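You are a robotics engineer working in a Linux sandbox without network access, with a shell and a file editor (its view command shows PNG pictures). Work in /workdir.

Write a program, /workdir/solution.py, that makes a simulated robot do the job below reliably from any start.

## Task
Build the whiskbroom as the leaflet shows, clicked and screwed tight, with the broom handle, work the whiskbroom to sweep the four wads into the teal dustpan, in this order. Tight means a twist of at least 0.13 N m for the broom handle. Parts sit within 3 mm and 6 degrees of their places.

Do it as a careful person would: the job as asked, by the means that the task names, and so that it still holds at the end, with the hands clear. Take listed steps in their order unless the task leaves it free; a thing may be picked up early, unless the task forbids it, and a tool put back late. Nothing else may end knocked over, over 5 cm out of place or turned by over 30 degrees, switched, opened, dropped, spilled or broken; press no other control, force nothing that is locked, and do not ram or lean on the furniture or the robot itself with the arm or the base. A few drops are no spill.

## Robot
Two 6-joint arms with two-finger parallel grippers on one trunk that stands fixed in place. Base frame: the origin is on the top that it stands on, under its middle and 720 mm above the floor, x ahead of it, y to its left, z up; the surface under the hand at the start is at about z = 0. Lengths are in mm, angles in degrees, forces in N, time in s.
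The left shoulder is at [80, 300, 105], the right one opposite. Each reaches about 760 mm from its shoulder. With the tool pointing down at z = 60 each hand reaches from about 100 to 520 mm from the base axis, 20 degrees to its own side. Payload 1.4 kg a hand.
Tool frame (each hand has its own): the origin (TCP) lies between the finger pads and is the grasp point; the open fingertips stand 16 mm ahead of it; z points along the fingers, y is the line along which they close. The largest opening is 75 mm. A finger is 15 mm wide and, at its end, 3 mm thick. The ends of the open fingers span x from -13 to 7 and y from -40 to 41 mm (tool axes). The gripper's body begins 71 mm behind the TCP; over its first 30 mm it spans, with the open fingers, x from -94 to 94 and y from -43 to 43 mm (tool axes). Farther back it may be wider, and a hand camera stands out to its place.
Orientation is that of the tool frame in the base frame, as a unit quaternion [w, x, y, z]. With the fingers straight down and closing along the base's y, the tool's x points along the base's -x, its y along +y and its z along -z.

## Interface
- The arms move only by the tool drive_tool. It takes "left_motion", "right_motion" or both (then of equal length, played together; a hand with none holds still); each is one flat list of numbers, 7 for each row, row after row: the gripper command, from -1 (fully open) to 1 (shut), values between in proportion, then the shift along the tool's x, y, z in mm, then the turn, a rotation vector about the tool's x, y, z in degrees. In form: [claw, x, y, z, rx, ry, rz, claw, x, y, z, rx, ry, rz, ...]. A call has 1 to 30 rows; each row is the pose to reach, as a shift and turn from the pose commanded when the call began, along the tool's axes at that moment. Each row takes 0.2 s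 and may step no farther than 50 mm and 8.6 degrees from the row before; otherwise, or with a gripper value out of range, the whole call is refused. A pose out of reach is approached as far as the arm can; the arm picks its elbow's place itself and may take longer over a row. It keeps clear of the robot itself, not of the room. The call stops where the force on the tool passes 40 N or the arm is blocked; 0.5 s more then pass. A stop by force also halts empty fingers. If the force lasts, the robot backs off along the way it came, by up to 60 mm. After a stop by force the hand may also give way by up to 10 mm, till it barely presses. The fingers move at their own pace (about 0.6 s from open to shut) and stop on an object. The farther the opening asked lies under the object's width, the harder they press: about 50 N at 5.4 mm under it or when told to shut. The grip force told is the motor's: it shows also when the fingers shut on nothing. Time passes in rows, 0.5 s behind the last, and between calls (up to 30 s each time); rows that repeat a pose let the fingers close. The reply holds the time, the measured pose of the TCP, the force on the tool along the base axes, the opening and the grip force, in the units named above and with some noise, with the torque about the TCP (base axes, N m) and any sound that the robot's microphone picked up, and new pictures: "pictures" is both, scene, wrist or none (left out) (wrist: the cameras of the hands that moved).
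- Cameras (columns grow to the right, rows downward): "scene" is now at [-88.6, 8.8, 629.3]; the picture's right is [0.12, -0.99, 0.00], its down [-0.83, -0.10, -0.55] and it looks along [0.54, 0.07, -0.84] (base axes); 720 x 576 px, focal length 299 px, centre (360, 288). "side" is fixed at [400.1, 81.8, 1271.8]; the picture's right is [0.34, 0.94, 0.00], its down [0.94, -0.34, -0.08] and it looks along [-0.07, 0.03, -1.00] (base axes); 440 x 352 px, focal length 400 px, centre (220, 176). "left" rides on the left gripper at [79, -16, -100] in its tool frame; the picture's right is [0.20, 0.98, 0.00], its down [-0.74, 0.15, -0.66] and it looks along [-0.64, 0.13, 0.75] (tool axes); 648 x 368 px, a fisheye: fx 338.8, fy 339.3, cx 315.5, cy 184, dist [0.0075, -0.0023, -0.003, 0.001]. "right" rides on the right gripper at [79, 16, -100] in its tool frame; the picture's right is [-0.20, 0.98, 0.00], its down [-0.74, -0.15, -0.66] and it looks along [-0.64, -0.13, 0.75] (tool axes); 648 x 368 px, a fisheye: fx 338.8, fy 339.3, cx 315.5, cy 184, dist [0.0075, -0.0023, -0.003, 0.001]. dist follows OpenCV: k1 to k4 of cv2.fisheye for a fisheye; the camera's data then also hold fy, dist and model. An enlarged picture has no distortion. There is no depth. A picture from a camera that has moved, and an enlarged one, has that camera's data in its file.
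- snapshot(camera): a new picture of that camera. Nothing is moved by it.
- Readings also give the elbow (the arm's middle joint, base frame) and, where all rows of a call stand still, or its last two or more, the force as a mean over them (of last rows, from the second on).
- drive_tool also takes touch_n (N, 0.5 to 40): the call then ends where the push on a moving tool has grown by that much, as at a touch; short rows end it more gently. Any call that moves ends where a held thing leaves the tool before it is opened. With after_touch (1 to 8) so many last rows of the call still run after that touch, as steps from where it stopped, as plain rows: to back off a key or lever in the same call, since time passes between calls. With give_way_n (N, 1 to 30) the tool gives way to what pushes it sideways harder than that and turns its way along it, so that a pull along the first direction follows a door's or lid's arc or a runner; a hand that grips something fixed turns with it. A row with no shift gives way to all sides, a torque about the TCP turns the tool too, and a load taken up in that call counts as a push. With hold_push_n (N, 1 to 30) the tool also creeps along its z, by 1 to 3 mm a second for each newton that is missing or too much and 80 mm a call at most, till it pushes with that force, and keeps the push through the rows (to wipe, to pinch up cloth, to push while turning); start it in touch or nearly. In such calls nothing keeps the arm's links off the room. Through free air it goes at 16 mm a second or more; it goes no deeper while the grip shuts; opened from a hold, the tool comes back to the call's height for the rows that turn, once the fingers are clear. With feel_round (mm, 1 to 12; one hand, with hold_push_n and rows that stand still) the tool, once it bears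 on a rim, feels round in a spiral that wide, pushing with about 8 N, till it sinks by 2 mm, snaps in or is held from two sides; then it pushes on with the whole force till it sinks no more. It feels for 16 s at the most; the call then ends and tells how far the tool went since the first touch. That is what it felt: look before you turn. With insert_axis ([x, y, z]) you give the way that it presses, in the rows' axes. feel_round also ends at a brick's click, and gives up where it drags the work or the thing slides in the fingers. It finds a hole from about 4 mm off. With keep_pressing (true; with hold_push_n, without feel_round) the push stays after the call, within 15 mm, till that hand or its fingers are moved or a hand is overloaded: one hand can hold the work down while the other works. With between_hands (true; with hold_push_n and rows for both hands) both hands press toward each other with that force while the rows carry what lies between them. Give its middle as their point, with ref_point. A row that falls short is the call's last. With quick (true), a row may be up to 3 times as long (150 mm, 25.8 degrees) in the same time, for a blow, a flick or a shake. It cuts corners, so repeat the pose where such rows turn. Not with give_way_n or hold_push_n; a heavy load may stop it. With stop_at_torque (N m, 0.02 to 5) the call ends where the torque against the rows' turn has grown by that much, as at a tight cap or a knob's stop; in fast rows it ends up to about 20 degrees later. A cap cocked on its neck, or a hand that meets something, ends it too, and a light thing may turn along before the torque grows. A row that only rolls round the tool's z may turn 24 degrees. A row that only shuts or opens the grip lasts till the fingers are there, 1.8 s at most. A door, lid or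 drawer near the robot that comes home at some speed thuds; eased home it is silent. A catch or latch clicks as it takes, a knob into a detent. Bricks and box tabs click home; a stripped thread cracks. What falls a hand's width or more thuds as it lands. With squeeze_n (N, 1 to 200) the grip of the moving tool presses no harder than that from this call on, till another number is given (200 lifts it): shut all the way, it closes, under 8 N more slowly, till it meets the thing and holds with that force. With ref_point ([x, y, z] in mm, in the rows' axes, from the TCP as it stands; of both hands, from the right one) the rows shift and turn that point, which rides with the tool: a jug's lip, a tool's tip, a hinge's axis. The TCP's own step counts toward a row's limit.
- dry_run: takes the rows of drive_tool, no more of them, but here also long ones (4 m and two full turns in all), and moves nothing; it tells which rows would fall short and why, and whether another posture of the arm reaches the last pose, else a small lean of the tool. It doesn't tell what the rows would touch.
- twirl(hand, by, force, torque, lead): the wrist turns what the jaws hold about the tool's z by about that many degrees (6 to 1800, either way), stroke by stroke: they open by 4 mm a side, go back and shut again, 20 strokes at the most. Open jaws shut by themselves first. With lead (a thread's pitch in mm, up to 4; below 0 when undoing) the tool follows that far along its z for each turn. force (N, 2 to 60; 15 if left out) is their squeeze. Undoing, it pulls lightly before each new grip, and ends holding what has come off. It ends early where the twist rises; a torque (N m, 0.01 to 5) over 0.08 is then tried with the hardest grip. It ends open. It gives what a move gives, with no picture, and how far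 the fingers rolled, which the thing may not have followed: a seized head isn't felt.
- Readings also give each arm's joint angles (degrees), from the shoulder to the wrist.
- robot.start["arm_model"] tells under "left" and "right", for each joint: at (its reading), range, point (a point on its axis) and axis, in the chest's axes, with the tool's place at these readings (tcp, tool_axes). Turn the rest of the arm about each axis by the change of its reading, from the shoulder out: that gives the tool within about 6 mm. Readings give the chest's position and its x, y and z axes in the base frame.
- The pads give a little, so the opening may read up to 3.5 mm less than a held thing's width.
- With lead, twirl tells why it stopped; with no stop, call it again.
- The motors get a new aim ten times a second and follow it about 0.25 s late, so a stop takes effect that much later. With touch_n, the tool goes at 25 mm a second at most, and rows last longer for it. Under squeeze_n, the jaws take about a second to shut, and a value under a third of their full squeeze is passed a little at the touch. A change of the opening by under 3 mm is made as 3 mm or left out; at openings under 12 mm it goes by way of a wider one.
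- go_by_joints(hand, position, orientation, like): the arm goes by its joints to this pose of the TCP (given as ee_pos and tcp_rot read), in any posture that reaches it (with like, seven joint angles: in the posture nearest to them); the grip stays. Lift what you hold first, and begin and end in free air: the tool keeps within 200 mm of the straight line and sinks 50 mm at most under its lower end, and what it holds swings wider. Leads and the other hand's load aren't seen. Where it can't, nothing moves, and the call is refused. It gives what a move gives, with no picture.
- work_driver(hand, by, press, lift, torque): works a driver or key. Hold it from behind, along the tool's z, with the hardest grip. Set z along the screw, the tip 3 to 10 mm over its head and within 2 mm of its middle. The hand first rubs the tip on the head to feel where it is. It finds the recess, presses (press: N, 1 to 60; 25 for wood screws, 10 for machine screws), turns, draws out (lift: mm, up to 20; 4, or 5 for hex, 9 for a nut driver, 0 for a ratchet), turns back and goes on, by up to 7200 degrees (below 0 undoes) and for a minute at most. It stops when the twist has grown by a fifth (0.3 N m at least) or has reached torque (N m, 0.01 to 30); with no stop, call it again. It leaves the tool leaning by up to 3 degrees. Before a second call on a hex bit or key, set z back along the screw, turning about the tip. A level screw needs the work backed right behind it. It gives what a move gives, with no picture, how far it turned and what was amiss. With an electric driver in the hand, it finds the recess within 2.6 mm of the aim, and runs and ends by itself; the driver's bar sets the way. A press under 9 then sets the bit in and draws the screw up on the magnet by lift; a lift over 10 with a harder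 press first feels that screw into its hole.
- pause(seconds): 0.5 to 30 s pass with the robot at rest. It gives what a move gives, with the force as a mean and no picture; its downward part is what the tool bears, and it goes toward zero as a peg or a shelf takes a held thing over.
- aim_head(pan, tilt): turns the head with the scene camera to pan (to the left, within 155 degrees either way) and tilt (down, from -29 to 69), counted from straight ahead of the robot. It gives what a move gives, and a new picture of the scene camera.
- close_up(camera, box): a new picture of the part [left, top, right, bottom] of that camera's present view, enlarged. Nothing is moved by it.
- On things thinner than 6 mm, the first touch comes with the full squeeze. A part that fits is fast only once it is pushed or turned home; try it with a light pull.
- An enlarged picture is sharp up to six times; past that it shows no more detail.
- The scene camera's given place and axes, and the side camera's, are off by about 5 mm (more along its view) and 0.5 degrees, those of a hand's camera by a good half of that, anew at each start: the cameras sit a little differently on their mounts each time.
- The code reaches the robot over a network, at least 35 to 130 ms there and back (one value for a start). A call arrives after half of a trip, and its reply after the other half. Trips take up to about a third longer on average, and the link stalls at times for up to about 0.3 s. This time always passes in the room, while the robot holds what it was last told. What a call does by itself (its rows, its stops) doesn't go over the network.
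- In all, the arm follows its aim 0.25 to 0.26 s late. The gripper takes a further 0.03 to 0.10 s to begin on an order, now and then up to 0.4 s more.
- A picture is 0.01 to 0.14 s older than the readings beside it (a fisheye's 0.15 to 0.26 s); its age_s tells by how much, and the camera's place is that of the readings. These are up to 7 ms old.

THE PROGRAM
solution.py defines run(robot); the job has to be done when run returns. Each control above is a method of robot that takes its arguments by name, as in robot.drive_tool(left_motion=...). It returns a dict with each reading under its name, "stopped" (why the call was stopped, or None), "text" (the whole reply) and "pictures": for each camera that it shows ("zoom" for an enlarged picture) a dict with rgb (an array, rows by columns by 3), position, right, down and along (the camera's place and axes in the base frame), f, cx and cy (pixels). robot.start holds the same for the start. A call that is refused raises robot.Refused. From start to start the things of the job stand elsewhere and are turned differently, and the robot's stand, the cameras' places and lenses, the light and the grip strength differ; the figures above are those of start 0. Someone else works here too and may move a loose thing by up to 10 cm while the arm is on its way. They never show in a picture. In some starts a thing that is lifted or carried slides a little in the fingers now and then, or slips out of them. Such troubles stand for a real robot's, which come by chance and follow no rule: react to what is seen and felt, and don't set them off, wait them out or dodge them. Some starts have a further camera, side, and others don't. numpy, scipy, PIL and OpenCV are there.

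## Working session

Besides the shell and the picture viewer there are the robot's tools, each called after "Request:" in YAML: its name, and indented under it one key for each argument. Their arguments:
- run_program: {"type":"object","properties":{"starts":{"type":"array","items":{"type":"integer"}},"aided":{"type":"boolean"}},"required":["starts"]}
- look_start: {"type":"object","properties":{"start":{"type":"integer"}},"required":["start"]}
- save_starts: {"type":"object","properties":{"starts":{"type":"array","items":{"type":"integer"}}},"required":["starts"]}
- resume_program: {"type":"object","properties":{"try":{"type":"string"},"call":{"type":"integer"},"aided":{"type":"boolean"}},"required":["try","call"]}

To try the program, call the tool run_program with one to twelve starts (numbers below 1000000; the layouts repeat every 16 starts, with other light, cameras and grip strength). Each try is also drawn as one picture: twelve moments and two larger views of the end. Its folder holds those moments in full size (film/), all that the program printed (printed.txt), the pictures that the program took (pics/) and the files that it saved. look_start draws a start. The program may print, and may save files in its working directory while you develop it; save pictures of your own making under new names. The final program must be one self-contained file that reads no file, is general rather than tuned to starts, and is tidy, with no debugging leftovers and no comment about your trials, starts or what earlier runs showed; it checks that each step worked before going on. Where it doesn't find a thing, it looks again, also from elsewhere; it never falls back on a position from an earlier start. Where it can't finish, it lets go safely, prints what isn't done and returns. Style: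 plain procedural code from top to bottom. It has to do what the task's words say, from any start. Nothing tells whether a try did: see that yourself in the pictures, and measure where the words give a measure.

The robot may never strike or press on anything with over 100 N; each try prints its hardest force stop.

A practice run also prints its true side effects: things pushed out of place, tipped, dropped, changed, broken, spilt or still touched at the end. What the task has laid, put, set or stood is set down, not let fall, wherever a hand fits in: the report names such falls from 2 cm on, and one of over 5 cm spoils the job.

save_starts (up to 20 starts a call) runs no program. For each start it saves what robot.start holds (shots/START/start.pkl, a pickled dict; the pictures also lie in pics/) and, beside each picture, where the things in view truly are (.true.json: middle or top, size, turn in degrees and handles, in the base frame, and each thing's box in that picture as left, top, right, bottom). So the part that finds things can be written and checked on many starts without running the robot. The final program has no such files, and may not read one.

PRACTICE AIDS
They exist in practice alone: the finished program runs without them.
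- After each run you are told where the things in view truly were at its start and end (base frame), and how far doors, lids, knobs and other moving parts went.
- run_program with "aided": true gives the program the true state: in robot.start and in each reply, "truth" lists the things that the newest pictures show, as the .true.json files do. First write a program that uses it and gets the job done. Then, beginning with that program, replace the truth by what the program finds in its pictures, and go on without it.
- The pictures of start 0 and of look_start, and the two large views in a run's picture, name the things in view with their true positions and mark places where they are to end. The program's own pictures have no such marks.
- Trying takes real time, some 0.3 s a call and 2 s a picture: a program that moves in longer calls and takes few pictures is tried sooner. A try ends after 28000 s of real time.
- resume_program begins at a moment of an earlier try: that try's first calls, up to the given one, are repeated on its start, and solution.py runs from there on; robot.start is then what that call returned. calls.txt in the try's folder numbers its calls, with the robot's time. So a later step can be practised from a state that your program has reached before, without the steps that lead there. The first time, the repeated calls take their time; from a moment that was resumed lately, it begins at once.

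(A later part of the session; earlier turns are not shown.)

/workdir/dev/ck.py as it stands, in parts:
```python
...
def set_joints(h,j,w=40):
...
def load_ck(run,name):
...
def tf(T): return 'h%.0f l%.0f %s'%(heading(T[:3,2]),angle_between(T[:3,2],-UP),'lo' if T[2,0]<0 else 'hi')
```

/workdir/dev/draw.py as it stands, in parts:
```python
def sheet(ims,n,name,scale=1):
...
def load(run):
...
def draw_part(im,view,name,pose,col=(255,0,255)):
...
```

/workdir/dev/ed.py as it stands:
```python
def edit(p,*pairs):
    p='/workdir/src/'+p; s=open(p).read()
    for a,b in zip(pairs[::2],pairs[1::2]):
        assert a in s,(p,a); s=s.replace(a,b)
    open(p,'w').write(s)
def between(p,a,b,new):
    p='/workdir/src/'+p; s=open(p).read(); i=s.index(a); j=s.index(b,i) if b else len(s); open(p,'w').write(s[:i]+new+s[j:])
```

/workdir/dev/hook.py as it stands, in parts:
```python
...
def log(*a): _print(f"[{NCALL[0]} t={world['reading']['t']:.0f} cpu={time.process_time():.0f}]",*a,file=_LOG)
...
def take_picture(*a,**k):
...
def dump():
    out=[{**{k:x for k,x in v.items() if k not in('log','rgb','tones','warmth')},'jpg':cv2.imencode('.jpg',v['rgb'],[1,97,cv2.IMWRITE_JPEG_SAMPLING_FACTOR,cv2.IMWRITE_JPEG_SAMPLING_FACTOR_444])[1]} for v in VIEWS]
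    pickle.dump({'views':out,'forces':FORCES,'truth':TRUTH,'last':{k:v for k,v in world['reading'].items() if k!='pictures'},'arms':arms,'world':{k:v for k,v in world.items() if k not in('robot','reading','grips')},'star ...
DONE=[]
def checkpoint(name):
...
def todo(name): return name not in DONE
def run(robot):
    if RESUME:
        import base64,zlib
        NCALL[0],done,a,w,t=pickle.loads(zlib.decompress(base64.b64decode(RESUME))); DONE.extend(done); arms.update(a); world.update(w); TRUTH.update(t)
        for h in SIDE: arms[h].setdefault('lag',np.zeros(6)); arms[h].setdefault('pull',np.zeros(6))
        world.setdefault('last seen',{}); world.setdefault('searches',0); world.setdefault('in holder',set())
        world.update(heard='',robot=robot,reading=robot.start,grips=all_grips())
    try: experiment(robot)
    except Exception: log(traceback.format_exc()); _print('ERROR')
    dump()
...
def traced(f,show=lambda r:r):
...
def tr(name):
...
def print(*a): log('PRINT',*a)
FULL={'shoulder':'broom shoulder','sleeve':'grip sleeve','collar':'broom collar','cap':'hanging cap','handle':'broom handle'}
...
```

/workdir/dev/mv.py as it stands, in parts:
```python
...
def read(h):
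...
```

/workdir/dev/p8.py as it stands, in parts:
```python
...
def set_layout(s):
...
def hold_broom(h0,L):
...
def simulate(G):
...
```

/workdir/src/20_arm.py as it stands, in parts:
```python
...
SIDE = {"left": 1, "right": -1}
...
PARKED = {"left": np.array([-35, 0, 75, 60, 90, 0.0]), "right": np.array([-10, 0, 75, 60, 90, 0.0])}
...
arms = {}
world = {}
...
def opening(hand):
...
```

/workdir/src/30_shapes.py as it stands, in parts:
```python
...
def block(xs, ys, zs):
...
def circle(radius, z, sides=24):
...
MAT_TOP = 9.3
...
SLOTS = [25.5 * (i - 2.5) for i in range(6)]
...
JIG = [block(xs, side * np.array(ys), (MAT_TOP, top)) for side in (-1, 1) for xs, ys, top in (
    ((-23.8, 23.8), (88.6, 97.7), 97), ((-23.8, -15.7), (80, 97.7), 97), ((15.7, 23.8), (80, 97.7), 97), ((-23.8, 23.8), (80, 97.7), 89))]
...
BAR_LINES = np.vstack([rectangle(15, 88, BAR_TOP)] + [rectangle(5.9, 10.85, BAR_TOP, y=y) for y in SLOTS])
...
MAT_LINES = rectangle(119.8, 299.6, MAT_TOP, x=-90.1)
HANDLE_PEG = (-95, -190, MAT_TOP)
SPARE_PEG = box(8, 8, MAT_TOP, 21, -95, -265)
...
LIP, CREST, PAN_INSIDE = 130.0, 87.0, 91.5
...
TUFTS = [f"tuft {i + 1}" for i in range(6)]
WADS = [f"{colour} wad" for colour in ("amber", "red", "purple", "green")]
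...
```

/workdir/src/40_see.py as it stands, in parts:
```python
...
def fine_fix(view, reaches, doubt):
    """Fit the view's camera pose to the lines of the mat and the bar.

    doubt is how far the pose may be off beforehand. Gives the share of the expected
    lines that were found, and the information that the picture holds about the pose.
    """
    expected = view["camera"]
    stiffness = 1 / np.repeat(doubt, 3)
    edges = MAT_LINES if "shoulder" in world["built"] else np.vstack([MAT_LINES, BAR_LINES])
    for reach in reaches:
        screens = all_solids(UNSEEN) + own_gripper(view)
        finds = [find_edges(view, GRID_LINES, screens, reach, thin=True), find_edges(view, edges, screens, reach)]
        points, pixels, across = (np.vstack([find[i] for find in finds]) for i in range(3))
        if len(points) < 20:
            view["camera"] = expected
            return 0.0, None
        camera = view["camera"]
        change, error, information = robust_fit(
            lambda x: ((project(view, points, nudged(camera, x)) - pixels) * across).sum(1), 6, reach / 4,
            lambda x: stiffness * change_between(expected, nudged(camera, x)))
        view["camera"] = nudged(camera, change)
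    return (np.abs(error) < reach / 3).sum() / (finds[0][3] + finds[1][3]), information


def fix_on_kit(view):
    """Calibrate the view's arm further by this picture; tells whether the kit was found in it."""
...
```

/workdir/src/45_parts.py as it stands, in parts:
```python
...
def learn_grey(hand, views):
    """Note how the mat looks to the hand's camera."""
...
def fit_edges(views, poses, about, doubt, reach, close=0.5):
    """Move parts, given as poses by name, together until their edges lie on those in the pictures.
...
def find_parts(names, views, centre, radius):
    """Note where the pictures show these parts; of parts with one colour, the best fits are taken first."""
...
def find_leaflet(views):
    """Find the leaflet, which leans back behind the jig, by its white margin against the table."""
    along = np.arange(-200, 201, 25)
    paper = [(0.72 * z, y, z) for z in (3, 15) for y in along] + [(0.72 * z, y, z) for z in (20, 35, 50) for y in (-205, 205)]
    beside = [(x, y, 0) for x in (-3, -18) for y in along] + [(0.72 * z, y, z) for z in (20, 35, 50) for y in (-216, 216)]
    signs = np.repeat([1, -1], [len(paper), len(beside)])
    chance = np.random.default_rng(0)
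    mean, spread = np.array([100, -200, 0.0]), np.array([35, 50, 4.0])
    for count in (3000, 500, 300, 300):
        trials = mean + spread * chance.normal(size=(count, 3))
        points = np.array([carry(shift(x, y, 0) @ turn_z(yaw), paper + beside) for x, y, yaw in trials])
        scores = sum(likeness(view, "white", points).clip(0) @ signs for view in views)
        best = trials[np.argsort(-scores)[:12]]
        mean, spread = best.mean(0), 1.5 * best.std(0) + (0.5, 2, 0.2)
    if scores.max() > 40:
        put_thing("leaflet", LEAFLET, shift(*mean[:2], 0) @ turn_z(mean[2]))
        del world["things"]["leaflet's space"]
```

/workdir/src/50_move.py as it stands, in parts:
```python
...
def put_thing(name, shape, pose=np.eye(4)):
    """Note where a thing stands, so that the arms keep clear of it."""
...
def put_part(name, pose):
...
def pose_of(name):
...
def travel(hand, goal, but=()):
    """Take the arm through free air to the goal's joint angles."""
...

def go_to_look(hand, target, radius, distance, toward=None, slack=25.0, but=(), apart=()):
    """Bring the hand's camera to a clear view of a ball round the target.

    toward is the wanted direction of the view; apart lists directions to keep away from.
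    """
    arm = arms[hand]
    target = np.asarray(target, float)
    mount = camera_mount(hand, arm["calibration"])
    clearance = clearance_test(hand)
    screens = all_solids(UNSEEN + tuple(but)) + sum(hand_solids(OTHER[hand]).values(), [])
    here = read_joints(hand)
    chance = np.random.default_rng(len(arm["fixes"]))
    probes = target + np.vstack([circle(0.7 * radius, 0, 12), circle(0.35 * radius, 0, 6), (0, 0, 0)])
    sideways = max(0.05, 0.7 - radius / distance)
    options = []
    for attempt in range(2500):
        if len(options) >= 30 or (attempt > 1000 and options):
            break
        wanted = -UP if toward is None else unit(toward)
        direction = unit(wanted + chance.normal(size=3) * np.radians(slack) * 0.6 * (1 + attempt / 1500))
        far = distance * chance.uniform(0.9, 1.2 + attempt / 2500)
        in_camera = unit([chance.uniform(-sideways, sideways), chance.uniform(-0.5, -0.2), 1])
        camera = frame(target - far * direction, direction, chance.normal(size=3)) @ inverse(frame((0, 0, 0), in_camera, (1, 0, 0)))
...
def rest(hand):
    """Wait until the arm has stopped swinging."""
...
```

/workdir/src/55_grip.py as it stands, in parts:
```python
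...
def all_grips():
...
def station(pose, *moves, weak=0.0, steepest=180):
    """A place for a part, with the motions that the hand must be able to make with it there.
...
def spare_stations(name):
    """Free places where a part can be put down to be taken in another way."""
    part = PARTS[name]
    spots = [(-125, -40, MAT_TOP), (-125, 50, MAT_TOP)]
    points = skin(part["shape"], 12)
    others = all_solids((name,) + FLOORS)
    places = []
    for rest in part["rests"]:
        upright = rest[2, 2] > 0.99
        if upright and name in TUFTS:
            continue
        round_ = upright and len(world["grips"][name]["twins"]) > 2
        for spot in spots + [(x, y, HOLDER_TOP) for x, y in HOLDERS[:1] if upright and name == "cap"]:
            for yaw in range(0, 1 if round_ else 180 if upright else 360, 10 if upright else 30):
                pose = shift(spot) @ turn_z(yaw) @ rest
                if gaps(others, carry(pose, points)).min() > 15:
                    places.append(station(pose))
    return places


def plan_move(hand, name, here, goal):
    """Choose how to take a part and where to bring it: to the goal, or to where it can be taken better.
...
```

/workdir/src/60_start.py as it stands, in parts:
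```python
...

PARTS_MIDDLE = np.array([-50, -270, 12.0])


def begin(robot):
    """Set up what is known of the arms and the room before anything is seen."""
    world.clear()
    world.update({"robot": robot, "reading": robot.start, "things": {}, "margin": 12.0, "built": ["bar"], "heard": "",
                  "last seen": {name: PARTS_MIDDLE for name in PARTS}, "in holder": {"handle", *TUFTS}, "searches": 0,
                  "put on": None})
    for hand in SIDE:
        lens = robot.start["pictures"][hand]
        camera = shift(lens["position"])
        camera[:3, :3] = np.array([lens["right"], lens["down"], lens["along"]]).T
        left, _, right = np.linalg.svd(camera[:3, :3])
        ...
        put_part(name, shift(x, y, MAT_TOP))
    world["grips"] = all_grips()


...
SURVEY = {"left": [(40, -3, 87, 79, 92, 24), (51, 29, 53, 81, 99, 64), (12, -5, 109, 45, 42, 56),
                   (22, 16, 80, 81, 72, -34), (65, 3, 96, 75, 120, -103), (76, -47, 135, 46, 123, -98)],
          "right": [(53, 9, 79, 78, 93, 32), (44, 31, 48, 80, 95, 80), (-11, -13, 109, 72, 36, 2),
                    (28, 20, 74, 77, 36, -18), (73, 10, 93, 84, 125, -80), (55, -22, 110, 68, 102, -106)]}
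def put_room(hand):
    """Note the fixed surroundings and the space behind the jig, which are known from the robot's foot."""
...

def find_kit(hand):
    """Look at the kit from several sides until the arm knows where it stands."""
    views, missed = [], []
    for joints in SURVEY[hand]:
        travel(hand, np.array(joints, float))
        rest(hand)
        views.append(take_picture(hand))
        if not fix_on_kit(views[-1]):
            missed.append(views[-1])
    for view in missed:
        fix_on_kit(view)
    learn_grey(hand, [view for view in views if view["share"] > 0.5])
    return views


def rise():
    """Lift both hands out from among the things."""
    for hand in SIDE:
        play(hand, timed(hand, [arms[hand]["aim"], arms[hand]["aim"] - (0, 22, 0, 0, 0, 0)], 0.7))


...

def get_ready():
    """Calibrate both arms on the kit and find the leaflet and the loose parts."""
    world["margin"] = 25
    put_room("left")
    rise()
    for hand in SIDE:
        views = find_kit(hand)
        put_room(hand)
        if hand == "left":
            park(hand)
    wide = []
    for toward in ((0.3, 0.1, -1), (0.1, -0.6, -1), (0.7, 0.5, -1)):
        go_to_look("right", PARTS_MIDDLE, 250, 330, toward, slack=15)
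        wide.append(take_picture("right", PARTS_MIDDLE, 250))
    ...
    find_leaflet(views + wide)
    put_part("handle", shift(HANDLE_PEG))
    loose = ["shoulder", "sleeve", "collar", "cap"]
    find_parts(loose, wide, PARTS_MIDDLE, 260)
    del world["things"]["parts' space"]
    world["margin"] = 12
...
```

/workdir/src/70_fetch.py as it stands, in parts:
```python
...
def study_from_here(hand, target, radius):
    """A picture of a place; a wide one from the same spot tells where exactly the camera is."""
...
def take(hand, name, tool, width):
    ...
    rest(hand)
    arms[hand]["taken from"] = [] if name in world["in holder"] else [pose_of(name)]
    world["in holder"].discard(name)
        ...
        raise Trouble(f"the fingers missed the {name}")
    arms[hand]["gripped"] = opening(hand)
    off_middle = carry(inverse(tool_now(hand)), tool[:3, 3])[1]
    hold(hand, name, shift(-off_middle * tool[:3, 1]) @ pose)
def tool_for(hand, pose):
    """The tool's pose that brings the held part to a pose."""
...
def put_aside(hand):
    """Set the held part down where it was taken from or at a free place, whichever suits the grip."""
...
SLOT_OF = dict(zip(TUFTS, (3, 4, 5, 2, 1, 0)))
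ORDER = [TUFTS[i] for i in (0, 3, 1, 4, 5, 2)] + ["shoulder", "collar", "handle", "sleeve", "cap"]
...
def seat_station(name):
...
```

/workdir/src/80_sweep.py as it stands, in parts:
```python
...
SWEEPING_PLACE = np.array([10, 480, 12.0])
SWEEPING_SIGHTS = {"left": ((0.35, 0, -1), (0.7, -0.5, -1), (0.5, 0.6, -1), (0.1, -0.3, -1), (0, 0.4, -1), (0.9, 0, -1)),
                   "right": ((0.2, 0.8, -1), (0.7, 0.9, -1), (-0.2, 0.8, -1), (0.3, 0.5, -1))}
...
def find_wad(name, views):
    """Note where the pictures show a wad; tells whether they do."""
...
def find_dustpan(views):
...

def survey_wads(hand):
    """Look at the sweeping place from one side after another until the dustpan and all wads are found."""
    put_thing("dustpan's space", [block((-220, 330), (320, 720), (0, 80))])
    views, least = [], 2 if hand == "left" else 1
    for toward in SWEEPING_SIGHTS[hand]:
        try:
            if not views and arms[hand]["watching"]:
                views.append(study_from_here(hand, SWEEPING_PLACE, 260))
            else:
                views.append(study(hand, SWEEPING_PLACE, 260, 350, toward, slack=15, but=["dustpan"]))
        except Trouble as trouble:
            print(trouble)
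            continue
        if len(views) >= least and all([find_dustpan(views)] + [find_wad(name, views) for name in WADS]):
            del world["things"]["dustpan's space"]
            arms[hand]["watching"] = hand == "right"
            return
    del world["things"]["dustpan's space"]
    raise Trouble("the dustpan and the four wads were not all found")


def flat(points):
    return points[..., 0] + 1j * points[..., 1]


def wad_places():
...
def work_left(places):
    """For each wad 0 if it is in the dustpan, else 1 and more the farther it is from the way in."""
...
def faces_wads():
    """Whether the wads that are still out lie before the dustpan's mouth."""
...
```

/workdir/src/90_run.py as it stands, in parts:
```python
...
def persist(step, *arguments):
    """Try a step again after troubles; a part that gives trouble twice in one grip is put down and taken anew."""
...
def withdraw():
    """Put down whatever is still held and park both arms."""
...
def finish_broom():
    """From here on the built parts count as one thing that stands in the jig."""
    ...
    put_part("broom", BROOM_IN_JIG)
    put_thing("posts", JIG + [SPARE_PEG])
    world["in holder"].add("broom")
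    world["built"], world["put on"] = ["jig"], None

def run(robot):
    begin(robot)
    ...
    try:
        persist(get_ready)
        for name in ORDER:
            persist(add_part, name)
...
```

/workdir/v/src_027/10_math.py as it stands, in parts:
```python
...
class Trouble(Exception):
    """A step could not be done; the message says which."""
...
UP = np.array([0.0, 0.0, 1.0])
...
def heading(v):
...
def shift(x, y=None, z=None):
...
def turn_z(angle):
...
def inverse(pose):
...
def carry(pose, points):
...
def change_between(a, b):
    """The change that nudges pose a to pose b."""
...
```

```bash
cd /workdir; cat dev/sv.py dev/lib.py dev/p8.py; ls runs | tail -12; ./lg 029 60 200
```

```text
# sv RUN first-call last-call [scale] [cols] [raw]: views with overlays
exec(open('dev/lib.py').read())
V=load(sys.argv[1]); a,b=int(sys.argv[2]),int(sys.argv[3]); ims=[]
for v in V:
    if a<=v['n']<=b and (v['f']>480 or 'wide' in sys.argv):
        im=v['rgb'].copy()
        if 'raw' not in sys.argv:
            for n,p in v['things'].items():
                if n in PARTS: draw_part(im,v,n,p,(0,255,0))
            if 'held' in v: draw_part(im,v,*v['held'])
        cv2.putText(im,f"{v['n']} {v['hand']} {v.get('tag','')}",(5,25),0,.8,(255,255,0),2); ims.append(im)
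sheet(ims,int(sys.argv[5]) if len(sys.argv)>5 else 3,'a',float(sys.argv[4]) if len(sys.argv)>4 else .6); print(len(ims))
import sys,pickle,glob,json,time,os
import numpy as np
np.set_printoptions(precision=2,suppress=True,linewidth=170)
for _f in sorted(glob.glob('/workdir/src/*.py')): exec(compile(open(_f).read(),_f,'exec'))
exec(open('/workdir/dev/draw.py').read())
exec(open('dev/ck.py').read())
LAY=pickle.load(open('v/lay.pkl','rb'))
def set_layout(s):
    load_ck('027_start100','cap'); T=LAY[s]; b=T['bristle bar']; K=inverse(shift(*b['centre'][:2],0)@turn_z(wrap(b['yaw']+90,180)))
    for h in SIDE:
        c=arms[h]['calibration']; c[:6]=change_between(np.eye(4),K); c[OFFSET]=0; set_joints(h,PARKED[h])
    put_room('left')
    for k in ("dustpan's space","leaflet's space",'leaflet',*world['built']): world['things'].pop(k,0)
    t=T['teal dustpan']; put_part('dustpan',K@shift(*t['centre'][:2],0)@turn_z(t['yaw']))
    o=np.array(T['orange tissue wad']['centre'])
    for n,d in zip(WADS,((0,0,0),(-85,-5,0),(-5,75,0),(-90,75,0))):
        k=n.replace('amber','orange').replace(' ',' tissue '); c=T[k]['centre'] if k in T else o+d
        put_part(n,K@shift(*c[:2],0))
    return K
def hold_broom(h0,L):
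    G=leaning((0,0,170),h0,L)@shift(0,0,-6); arms['left']['held']='broom',inverse(G); arms['left']['load']=balls(carry(inverse(G),skin(BROOM,9)),0); set_joints('left',PARKED['left'],20); return G
def simulate(G):
    out=''
    for k in range(8):
        w=wad_places()
        if work_left(w).sum()==0: return out+' DONE'
        t=time.time(); S=plan_stroke(G)
        if S is None: return out+' NONE %s'%w.round()
        R=inverse(pose_of('dustpan'))@S; m=flat(R[:,:3,3]); h=np.unwrap(np.angle(flat(R[:,:3,0])))
        if ((m[1]-m[0])/np.exp(1j*h[0])).real<0: h+=np.pi
        _,e=push_wads(m[None],h[None],w)
        for n,p in zip(WADS,e[0]): put_part(n,pose_of('dustpan')@shift(p.real,p.imag,0))
        out+=' [%d in, %.1fs]'%((work_left(e[0])==0).sum(),time.time()-t)
    return out+' MANY'
if __name__=='__main__':
  for h0,L in ((20,66),(5,66)):
    for s in range(16):
        set_layout(s); G=hold_broom(h0,L); print(h0,s,'jig room',round(min(joint_room(rough_joints('left',shift(0,0,z)@BROOM_IN_JIG@G)) for z in (0,100))),simulate(G))
026_start96
026_start98
026_start99
027_start100
027_start101
027_start105
027_start106
027_start96
027_start98
027_start99
028_start100
029_start100
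[537 t=963] best_pose dustpan (([184.2, 402.2, 0.1]), 'tilt', 0, 'yaw', 177, (0.74))
[537 t=963] amber wad [-5.3 437.9 0. ] true [-5.3 440.9 13. ] 
[537 t=963] red wad [-100.4 423. -0. ] true [-103. 424.7 13. ] 
[537 t=963] purple wad [10.8 507.1 0. ] true [7.1 508.9 14. ] 
[537 t=963] green wad [-102. 491.3 0. ] true [-101.7 493.1 13. ] 
[537 t=963] dustpan [184.2 402.2 0.1] true [182.4 402.8 32. ] (177, -183.0)
[537 t=963] places [191.-26.j 285. -7.j 178.-96.j 290.-75.j] [1. 1.18 1.76 1.7 ]
[537 t=963] plan_move left broom ('h-5 l63 lo', np.int64(21), ([10., 480., 70.]), True)
[544 t=978] settle 2 [0.6 -0.7 0.1] [-0.1 0.2 -0.2]
[545 t=980] take left broom [19.8, 38.6]
[546 t=984] held h-5 l63 lo [-1.45 -2.97 117.09] (([0.9, -1.1, 195. ]), 'yaw', 0.0, 'tilt', 0, 'bar', [449.0, 28.0, 195.0], 0)
[547 t=985] CHECKPOINT broom
[547 t=985] stroke [(([-150., 472., 5.]), -16), (([-24., 415., 4.]), -7), (([122., 405., 14.]), -3)]
[552 t=997] check_hold [0.9 -1.3 -1. -0.3 -0.4 -0.2] at [-156.9 474.5 43.7] share 0.61 [-1.0]
[557 t=1012] bar [120.42 406.35 136. ] 1 [182.44 402.77 32. ] thought [123.01 405.29 137.22]
[566 t=1027] amber wad [128.3 422.4 0. ] true [139.2 428.2 17. ] 
[566 t=1027] red wad [127.8 393.4 -0. ] true [125.8 392.6 17. ] 
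[566 t=1027] purple wad [6.4 504. 0. ] true [7.1 508.9 14. ] 
[566 t=1027] green wad [138.9 470.2 -0. ] true [135.3 470. 18. ] 
[566 t=1027] dustpan [182.4 401.1 -0.1] true [182.4 402.8 32. ] (177, -233.0)
[566 t=1027] places [55.-19.j 54.+10.j 181.-94.j 47.-67.j] [0. 0. 1.74 0. ]
[566 t=1027] stroke [(([-32., 516., 4.]), -31), (([34., 417., 8.]), -16), (([120., 404., 13.]), -3)]
[569 t=1036] check_hold [0.1 -0.4 -0. -0.3 -0.2 -0.2] at [-40.8 522.9 43.3] share 0.62 [-1.0]
[574 t=1048] bar [118.31 405.6 135. ] 1 [182.44 402.77 32. ] thought [120.88 405.05 136.56]
[581 t=1056] amber wad [171.1 423.4 0. ] true [163.8 423.2 17. ] 
[581 t=1056] red wad [136.4 394.5 -0. ] true [131.9 392.9 17. ] 
[581 t=1056] purple wad [142.6 446.1 -0. ] true [134.5 438.9 18. ] 
[581 t=1056] green wad [145.7 476.9 0. ] true [135.3 470. 18. ] 
[581 t=1056] dustpan [183.8 401.3 -0. ] true [182.4 402.8 32. ] (177, -233.0)
[581 t=1056] places [14.-21.j 47. +9.j 43.-43.j 42.-74.j] [0. 0. 0. 0.]
[582 t=1059] CHECKPOINT swept
```

```bash
cd /workdir; python dev/sv.py 029 530 600 0.45 4 wide
```

```text
23
```

View /workdir/v/a.png

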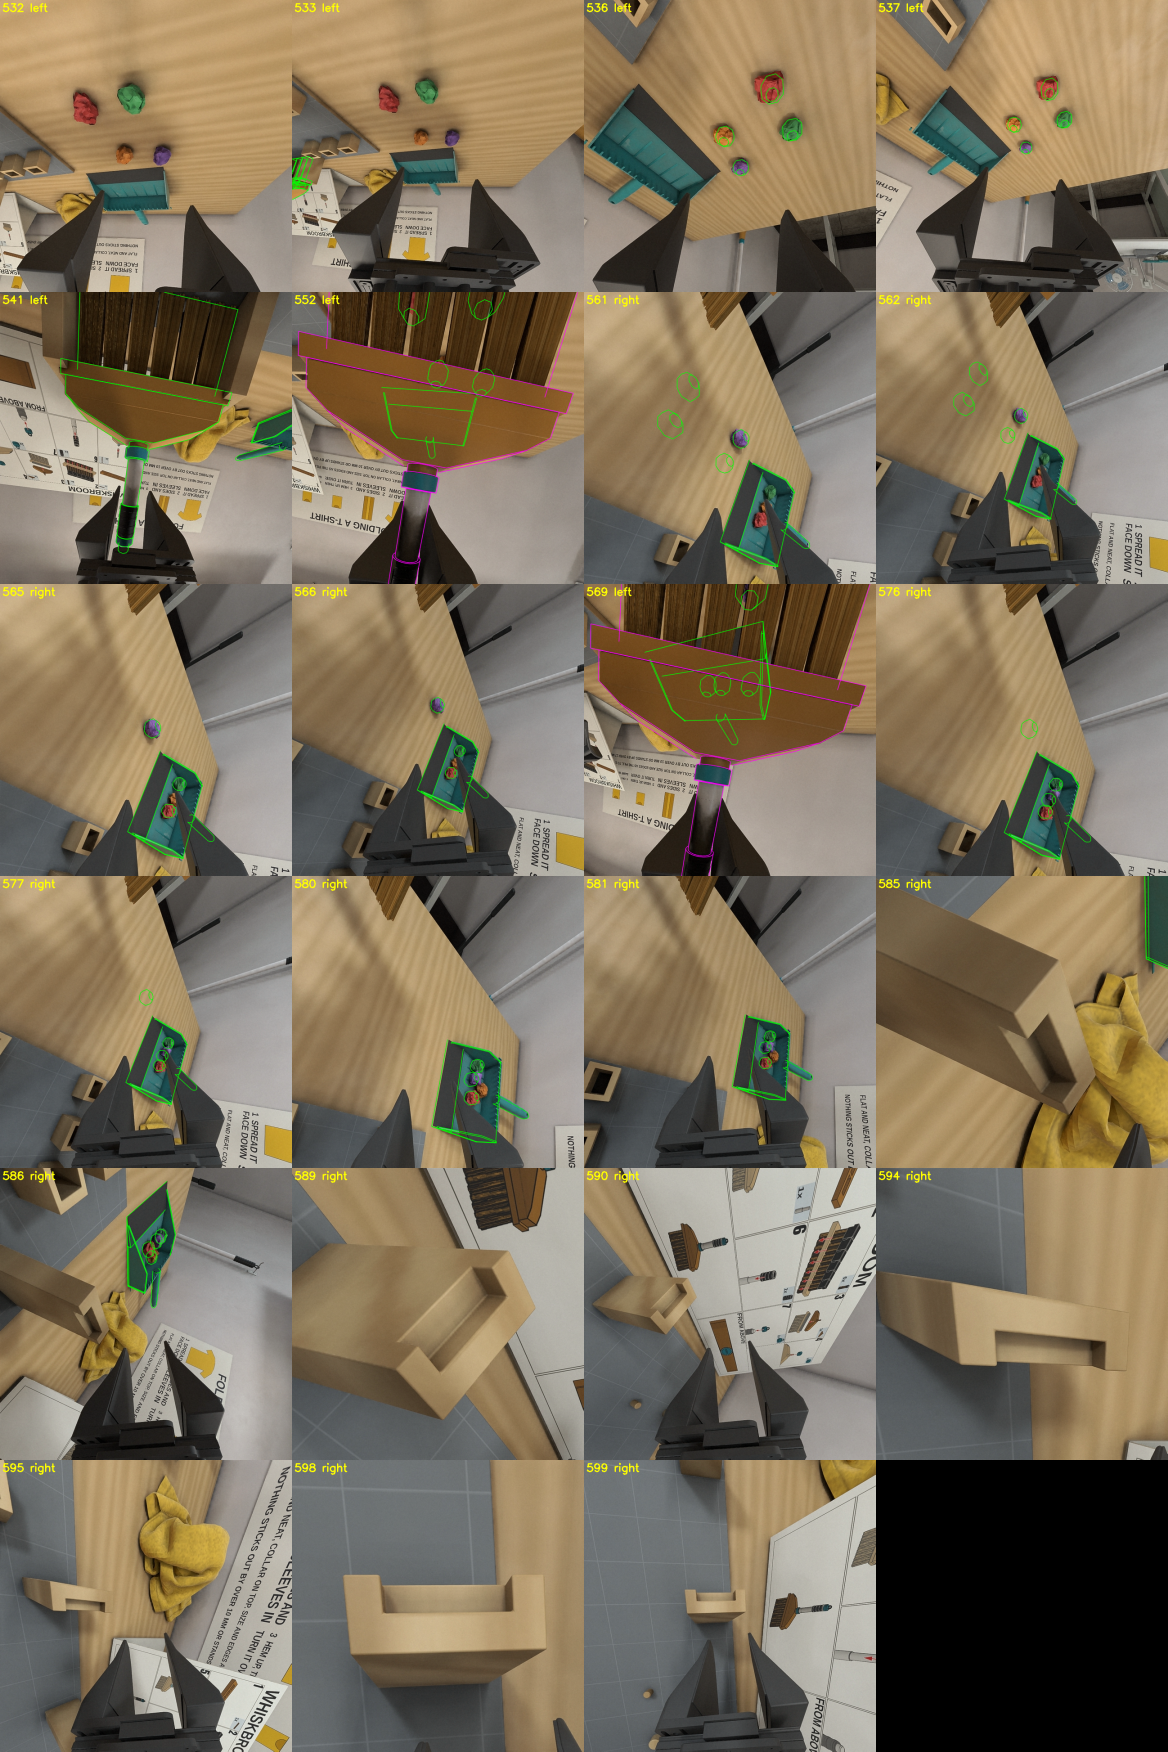

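```bash
cd /workdir; cat > /tmp/e.py <<'EOF'
exec(open('/workdir/dev/ed.py').read())
edit('50_move.py',
'''def go_to_look(hand, target, radius, distance, toward=None, slack=25.0, but=(), apart=()):
    """Bring the hand's camera to a clear view of a ball round the target.

    toward is the wanted direction of the view; apart lists directions to keep away from.
    """''',
'''def go_to_look(hand, target, radius, distance, toward=None, slack=25.0, but=(), apart=(), sights=()):
    """Bring the hand's camera to a clear view of a ball round the target.

    toward is the wanted direction of the view, apart lists directions to keep away from,
    and sights are points that matter more than the rest.
    """''',
'''    probes = target + np.vstack([circle(0.7 * radius, 0, 12), circle(0.35 * radius, 0, 6), (0, 0, 0)])
''','''    probes = target + np.vstack([circle(0.7 * radius, 0, 12), circle(0.35 * radius, 0, 6), (0, 0, 0)])
    probes = np.vstack([probes, *list(sights) * 3])
''')
between('80_sweep.py','def survey_wads(hand):','def flat(points):','''def survey_wads(hand):
    """Look at the sweeping place from one side after another; tells whether the dustpan and all wads were found."""
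    sights = [pose_of(name)[:3, 3] + 15 * UP for name in WADS if name in world["things"]]
    if "dustpan" in world["things"]:
        sights += list(carry(pose_of("dustpan"), [(x, y, 15) for x in (20, 70, LIP) for y in (-70, 0, 70)]))
    middle = np.mean(sights + [SWEEPING_PLACE] * 5, 0)
    put_thing("dustpan's space", [block((-220, 330), (320, 720), (0, 80))])
    views, found = [], False
    for toward in SWEEPING_SIGHTS[hand]:
        try:
            if views or not arms[hand]["watching"]:
                go_to_look(hand, middle, 260, 350, toward, slack=15, but=["dustpan", *WADS], sights=sights)
        except Trouble as trouble:
            print(trouble)
            continue
        views.append(study_from_here(hand, middle, 260))
        found = (hand == "right" or len(views) > 1) and all([find_dustpan(views)] + [find_wad(name, views) for name in WADS])
        if found:
            break
    del world["things"]["dustpan's space"]
    arms[hand]["watching"] = found and hand == "right"
    return found


''')
edit('70_fetch.py','''    arms[hand]["gripped"] = opening(hand)
''','''    arms[hand]["gripped"], arms[hand]["troubles"] = opening(hand), 0
''')
edit('40_see.py','''    edges = MAT_LINES if "shoulder" in world["built"] else np.vstack([MAT_LINES, BAR_LINES])''',
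'''    edges = MAT_LINES if {"shoulder", "jig"} & set(world["built"]) else np.vstack([MAT_LINES, BAR_LINES])''')
edit('90_run.py','''    put_thing("posts", JIG + [SPARE_PEG])
''','''    put_thing("posts", [SPARE_PEG])
    put_part("jig", np.eye(4))
''')
EOF
python /tmp/e.py
cat > /tmp/t.py <<'EOF'
exec(open('dev/ck.py').read())
V=load('029'); 
ims=[]
for v in V:
    if v['n'] in (585,589,594,598):
        for k in list(world['things']):
            if k in('broom',): world['things'].pop(k)
        put_thing("posts", [SPARE_PEG]); put_part("jig", np.eye(4))
        m,s=fit_edges([v],{'jig':np.eye(4)},shift(0,89*(1 if v['n'] in(585,594) else -1),92),np.array([1.5,1.5,1.5,.4,.4,.4]),3)
        print(v['n'],change_between(np.eye(4),m),s)
        im=v['rgb'].copy(); draw_part(im,v,'jig',m,(0,255,0)); ims.append(im)
sheet(ims,4,'a',.5)
EOF
python /tmp/t.py; cat dev/draw.py
```

```text
def sheet(ims,n,name,scale=1):
    ims=[cv2.resize(i,None,fx=scale,fy=scale,interpolation=cv2.INTER_AREA) if scale!=1 else i for i in ims]
    H=max(i.shape[0] for i in ims);W=max(i.shape[1] for i in ims)
    out=np.zeros((H*((len(ims)+n-1)//n),W*n,3),'u1')
    for k,i in enumerate(ims):
        if i.ndim==2:i=np.dstack([i]*3)
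        out[k//n*H:k//n*H+i.shape[0],k%n*W:k%n*W+i.shape[1]]=i
    cv2.imwrite('/workdir/v/'+name+'.png',out[...,::-1])
def draw_lines(im,view,lines,col=(255,0,255)):
    for a,b in lines:
        z=carry(inverse(view['camera']),np.array([a,b]))[:,2]
        if z.min()<5: continue
        p=np.clip((project(view,np.array([a,b]))-0.5)*16,-1e6,1e6).astype(int)
        cv2.line(im,tuple(map(int,p[0])),tuple(map(int,p[1])),col,1,cv2.LINE_AA,4)
    return im
def ortho(view,origin,u,v,half,s=4,grid=10,gain=1.0):
    """picture resampled on the plane origin+a*u+b*v; a to the right, b up"""
    hu,hv=half if hasattr(half,'__len__') else (half,half)
    A,B=np.meshgrid(np.arange(-hu,hu,1/s),np.arange(hv,-hv,-1/s))
    P=np.asarray(origin,float)+A[...,None]*np.asarray(u,float)+B[...,None]*np.asarray(v,float)
    px=(project(view,P)-0.5).astype('f4')
    im=cv2.remap(view['rgb'],px[...,0],px[...,1],cv2.INTER_CUBIC)
    if gain!=1: im=(255*(im/255.)**(1/gain)).astype('u1')
    if grid:
        for a in np.arange(-(hu//grid)*grid,hu,grid):
            for b in np.arange(-(hv//grid)*grid,hv,grid):
                cv2.circle(im,(int(round((a+hu)*s)),int(round((hv-b)*s))),2 if a==0 and b==0 else 1,(255,0,0) if a==0 or b==0 else (0,255,0),-1)
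    return im
def revive(v):
    v['log']=np.log(cv2.GaussianBlur(v['rgb'].astype(np.float32),(0,0),0.8)+20); return v
def load(run):
    d=pickle.load(open(glob.glob(f'/workdir/runs/{run}*/data.pkl')[0] if not run.startswith('/') else run,'rb'))
    for v in d['views']: v['rgb']=cv2.imdecode(v.pop('jpg'),1)
    arms.clear(); arms.update(d['arms']); world.clear(); world.update(d['world']); world['reading']=d['start']
    class R: start=d['start']
    world['robot']=R
    return d['views']
def draw_part(im,view,name,pose,col=(255,0,255)):
    L=visible_lines(name,pose,view['camera'][:3,3]); own=placed_planes(PARTS[name]['shape'],pose)
    return draw_lines(im,view,L[~hidden(own,view['camera'][:3,3],L.mean(1))],col)
def around(view,im,p,r,size=216):
    c=project(view,np.asarray(p,float)); h=r*view['f']/length(p-view['camera'][:3,3])
    s=size/2/h; return cv2.warpAffine(im,np.array([[s,0,size/2-s*c[0]],[0,s,size/2-s*c[1]]]),(size,size),flags=cv2.INTER_AREA)Traceback (most recent call last):
  File "/tmp/t.py", line 9, in <module>
    m,s=fit_edges([v],{'jig':np.eye(4)},shift(0,89*(1 if v['n'] in(585,594) else -1),92),np.array([1.5,1.5,1.5,.4,.4,.4]),3)
        ~~~~~~~~~^^^^^^^^^^^^^^^^^^^^^^^^^^^^^^^^^^^^^^^^^^^^^^^^^^^^^^^^^^^^^^^^^^^^^^^^^^^^^^^^^^^^^^^^^^^^^^^^^^^^^^^^^^^
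  File "/workdir/src/45_parts.py", line 187, in fit_edges
    finds.append(find_edges(view, lines, screens, max(2.0, span * scale), together=span > 2.4 * close))
                 ~~~~~~~~~~^^^^^^^^^^^^^^^^^^^^^^^^^^^^^^^^^^^^^^^^^^^^^^^^^^^^^^^^^^^^^^^^^^^^^^^^^^^
  File "/workdir/src/40_see.py", line 123, in find_edges
    points, pixels, across, steps, strength = edge_profiles(view, lines, screens, reach, thin)
                                              ~~~~~~~~~~~~~^^^^^^^^^^^^^^^^^^^^^^^^^^^^^^^^^^^
  File "/workdir/src/40_see.py", line 106, in edge_profiles
    profile = sample(view["log"], pixels[:, None, None] + across[:, None, None] * steps[:, None, None]
                     ~~~~^^^^^^^
KeyError: 'log'
```

View /workdir/v/a.png

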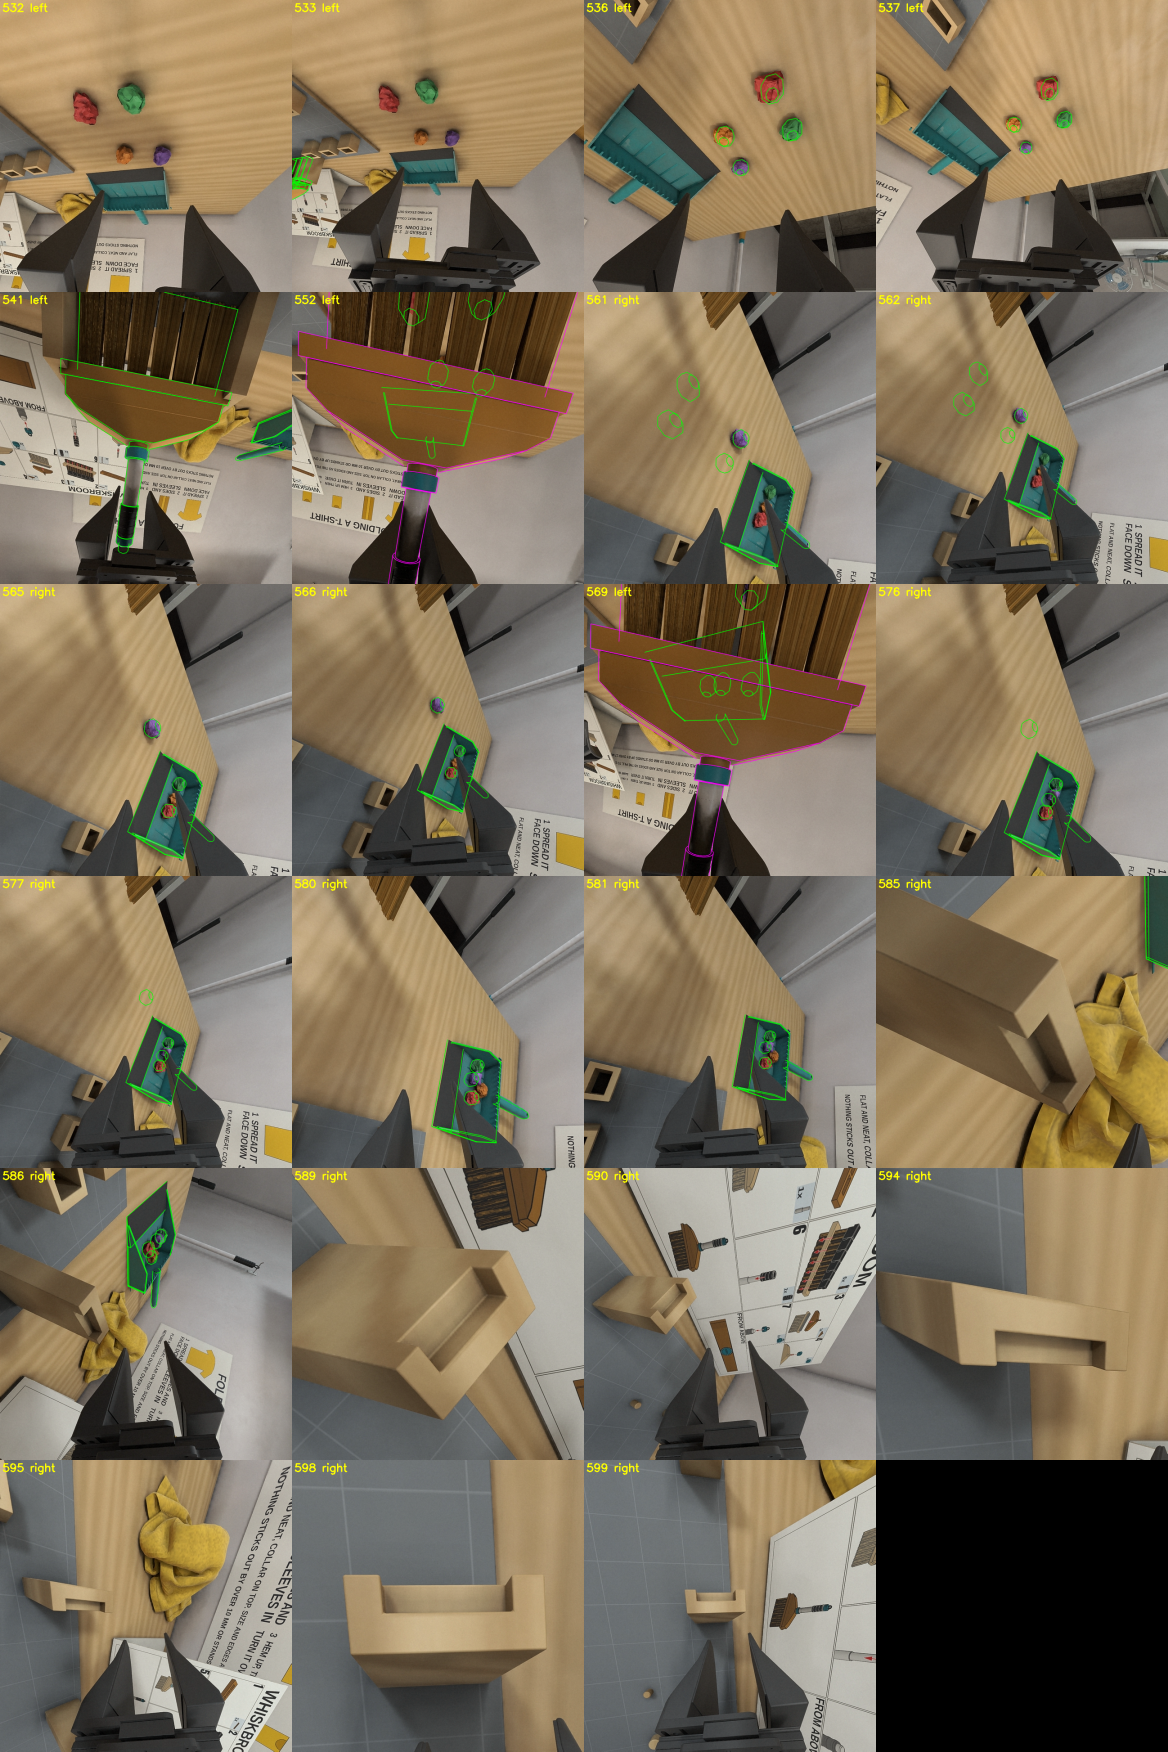

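```bash
cd /workdir; cat > /tmp/e.py <<'EOF'
exec(open('/workdir/dev/ed.py').read())
between('30_shapes.py','JIG = [block','HOLDER_BLOCKS','''JIG = [block(xs, side * np.array(ys), zs) for side in (-1, 1) for xs, ys, zs in (
    ((-23.8, 23.8), (80, 97.7), (MAT_TOP, 89)), ((-23.8, 23.8), (88.6, 97.7), (88, 97)),
    ((-23.8, -15.7), (80, 97.7), (88, 97)), ((15.7, 23.8), (80, 97.7), (88, 97)))]
''')
EOF
python /tmp/e.py; sed -i "s/    if v\['n'\] in (585,589,594,598):/    if v['n'] in (585,589,594,598) and revive(v):/" /tmp/t.py; python /tmp/t.py
```

```text
585 [ 0.05  0.05  0.17 -0.03 -0.19 -0.01] 0.576271186440678
589 [-0.14 -0.    0.19 -0.08 -0.06  0.01] 0.7127659574468085
594 [-0.34  0.33  0.19  0.01  0.07 -0.07] 0.6938775510204082
598 [-0.11 -0.15  0.07 -0.07 -0.   -0.03] 0.6390041493775933
```

```bash
cd /workdir; cat > /tmp/e.py <<'EOF'
exec(open('/workdir/dev/ed.py').read())
edit('55_grip.py','''        if upright and name in TUFTS:
''','''        if upright and name in TUFTS + ["broom"]:
''')
edit('45_parts.py','''        del world["things"]["leaflet's space"]''','''        world["things"].pop("leaflet's space", None)''')
edit('60_start.py','''    world["grips"] = all_grips()
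''','''    put_part("handle", shift(HANDLE_PEG))
    put_room("left")
    world["grips"] = all_grips()
''','"margin": 12.0','"margin": 25.0')
between('60_start.py','def find_kit(hand):','def rise():','''def find_kit(hand):
    """Look at the kit from several sides until the arm knows where it stands."""
    views = []
    for joints in SURVEY[hand]:
        travel(hand, np.array(joints, float))
        rest(hand)
        views.append(take_picture(hand))
        views[-1]["fixed"] = fix_on_kit(views[-1])
    for view in views:
        view["fixed"] = view["fixed"] or fix_on_kit(view)
    if sum(view["fixed"] for view in views) < 3:
        raise Trouble(f"the {hand} camera did not find the kit")
    learn_grey(hand, [view for view in views if view["fixed"]])
    put_room(hand)
    world["survey"] = views


''')
between('60_start.py','def get_ready():',None,'''def find_loose_parts():
    """Find the leaflet and the parts that lie about."""
    wide = []
    for toward in ((0.3, 0.1, -1), (0.1, -0.6, -1), (0.7, 0.5, -1)):
        go_to_look("right", PARTS_MIDDLE, 250, 330, toward, slack=15)
        wide.append(take_picture("right", PARTS_MIDDLE, 250))
        fix_on_kit(wide[-1])
    find_leaflet(world["survey"] + wide)
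    find_parts(LOOSE, wide, PARTS_MIDDLE, 260)
    world["things"].pop("parts' space", None)
    world["margin"] = 12.0


''')
edit('60_start.py','''PARTS_MIDDLE = np.array([-50, -270, 12.0])
''','''PARTS_MIDDLE = np.array([-50, -270, 12.0])
LOOSE = ["shoulder", "sleeve", "collar", "cap"]
''')
edit('90_run.py','''def run(robot):''','''def get_ready():
    """Calibrate both arms on the kit and find the loose parts."""
    rise()
    persist(find_kit, "left")
    persist(park, "left")
    persist(find_kit, "right")
    persist(find_loose_parts)
    for name in LOOSE:
        if name not in world["things"]:
            persist(search, name)


def run(robot):''','''        persist(get_ready)
''','''        get_ready()
''')
EOF
python /tmp/e.py
python - <<'EOF'
s=open('/workdir/dev/hook.py').read()
s=s.replace("world.setdefault('last seen',{});","world.setdefault('put on',None); world.setdefault('last seen',{});")
s=s.replace("for h in SIDE: arms[h].setdefault('lag'","for h in SIDE: arms[h].setdefault('troubles',0); arms[h].setdefault('lag'")
s=s.replace("not in('robot','reading','grips')","not in('robot','reading','grips','survey')")
open('/workdir/dev/hook.py','w').write(s)
EOF
cat > dev/e10.py <<'EOF'
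BAR0=[None]
def true_at(name):
    if BAR0[0] is None:
        b=TRUTH.setdefault('bar0',TRUTH['bristle bar']); BAR0[0]=shift(*b['centre'][:2],0)@turn_z(b['yaw']+90)
    return carry(inverse(BAR0[0]),TRUTH[name]['centre'])
def show_wads(r):
    out=[]
    for n in WADS+['dustpan']:
        k='teal dustpan' if n=='dustpan' else n.replace('amber','orange').replace(' ',' tissue ')
        if k in TRUTH and n in world['things']: out.append((true_at(k)-pose_of(n)[:3,3])[:2].round())
    return r,out,(wad_places().round(),work_left(wad_places()),pose_of('dustpan')[:2,3].round(),round(heading(pose_of('dustpan')[:3,0]))) if r else ''
survey_wads=traced(survey_wads,show_wads)
plan_stroke=traced(plan_stroke,lambda S:S if S is None else [(p[:3,3].round(),round(heading(p[:3,0]))) for p in S[::16]])
stand_in_jig=traced(stand_in_jig,lambda r:tr('bristle bar') if 'bristle bar' in TRUTH else '')
move_dustpan=traced(move_dustpan); put_aside=traced(put_aside); get_clear=traced(get_clear); push=traced(push)
_tb=take_broom
def take_broom():
    _tb(); checkpoint('broom')
def experiment(robot):
    try:
        if todo('ready'):
            begin(robot); get_ready(); checkpoint('ready')
        if 'bristle bar' in TRUTH: true_at('bristle bar')
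        for name in ORDER:
            if todo(name):
                persist(add_part,name)
                if name in FULL and FULL[name] in TRUTH: log('TRUTH',name,tr(FULL[name]))
                checkpoint(name)
        if 'jig' not in world['built']: finish_broom()
        persist(sweep_wads); log('ALL DONE')
    except Trouble as trouble:
        log('GAVE UP',trouble)
    withdraw()
EOF
cat dev/e10.py > dev/e11.py; cat >> dev/e11.py <<'EOF'
_ex=experiment
_sj=stand_in_jig
def stand_in_jig():
    checkpoint('swept'); _sj()
def experiment(robot):
    put_room('right'); world['things'].pop("leaflet's space")
    _ex(robot)
EOF
./mk e11 027_start100 cap; python dev/names.py
```

```text
resume at call 524
```

```bash
cd /workdir; cat > dev/o1.py <<'EOF'
exec(open('dev/p8.py').read().split("if __name__")[0])
# slot order
for run in ('027_start100','027_start106','027_start99','027_start105'):
    load_ck(run,'ready'); 
    for h in SIDE: set_joints(h,PARKED[h])
    out=[]
    for name in ORDER[:6]:
        t=time.time()
        try:
            tool,w,pose,at=plan_move('left',name,station(pose_of(name),shift(0,0,45)),seat_station(name))
            out.append(f"{name} {tf(tool)} w{w} {at} {time.time()-t:.1f}s")
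        except Trouble as e: out.append(str(e))
        put_part(name,shift(0,SLOTS[SLOT_OF[name]],16.7))
    print(run,out,flush=True)
# dustpan
for s in (0,3,13):
    set_layout(s); print(s,pose_of('dustpan')[:3,3],heading(pose_of('dustpan')[:3,0]),faces_wads(),flush=True)
    def fetch(hand,name,goal):
        tool,w,pose,at=plan_move(hand,name,station(pose_of(name),shift(0,0,45)),goal); print('  ',tf(tool),at,pose[:3,3],heading(pose[:3,0])); 
        return goal['pose']
    def set_down(hand,pose): put_part('dustpan',pose)
    t=time.time()
    try: move_dustpan()
    except Trouble as e: print(e)
    print('  ',time.time()-t,faces_wads(),simulate(hold_broom(-5,63)),flush=True)
# lay broom
for s in (0,4,9):
    set_layout(s); put_part('jig',np.eye(4)); hold_broom(-5,63); arms['left']['taken from']=[]
    def set_down(hand,pose): print('lay',pose.round(2),tf(tool_for(hand,pose)))
    try: put_aside('left')
    except Trouble as e: print(e,len(spare_stations('broom')))
EOF
(timeout 900 python dev/o1.py > v/o1.txt 2>&1 &) ; sleep 1
```

```text
(no output)
```

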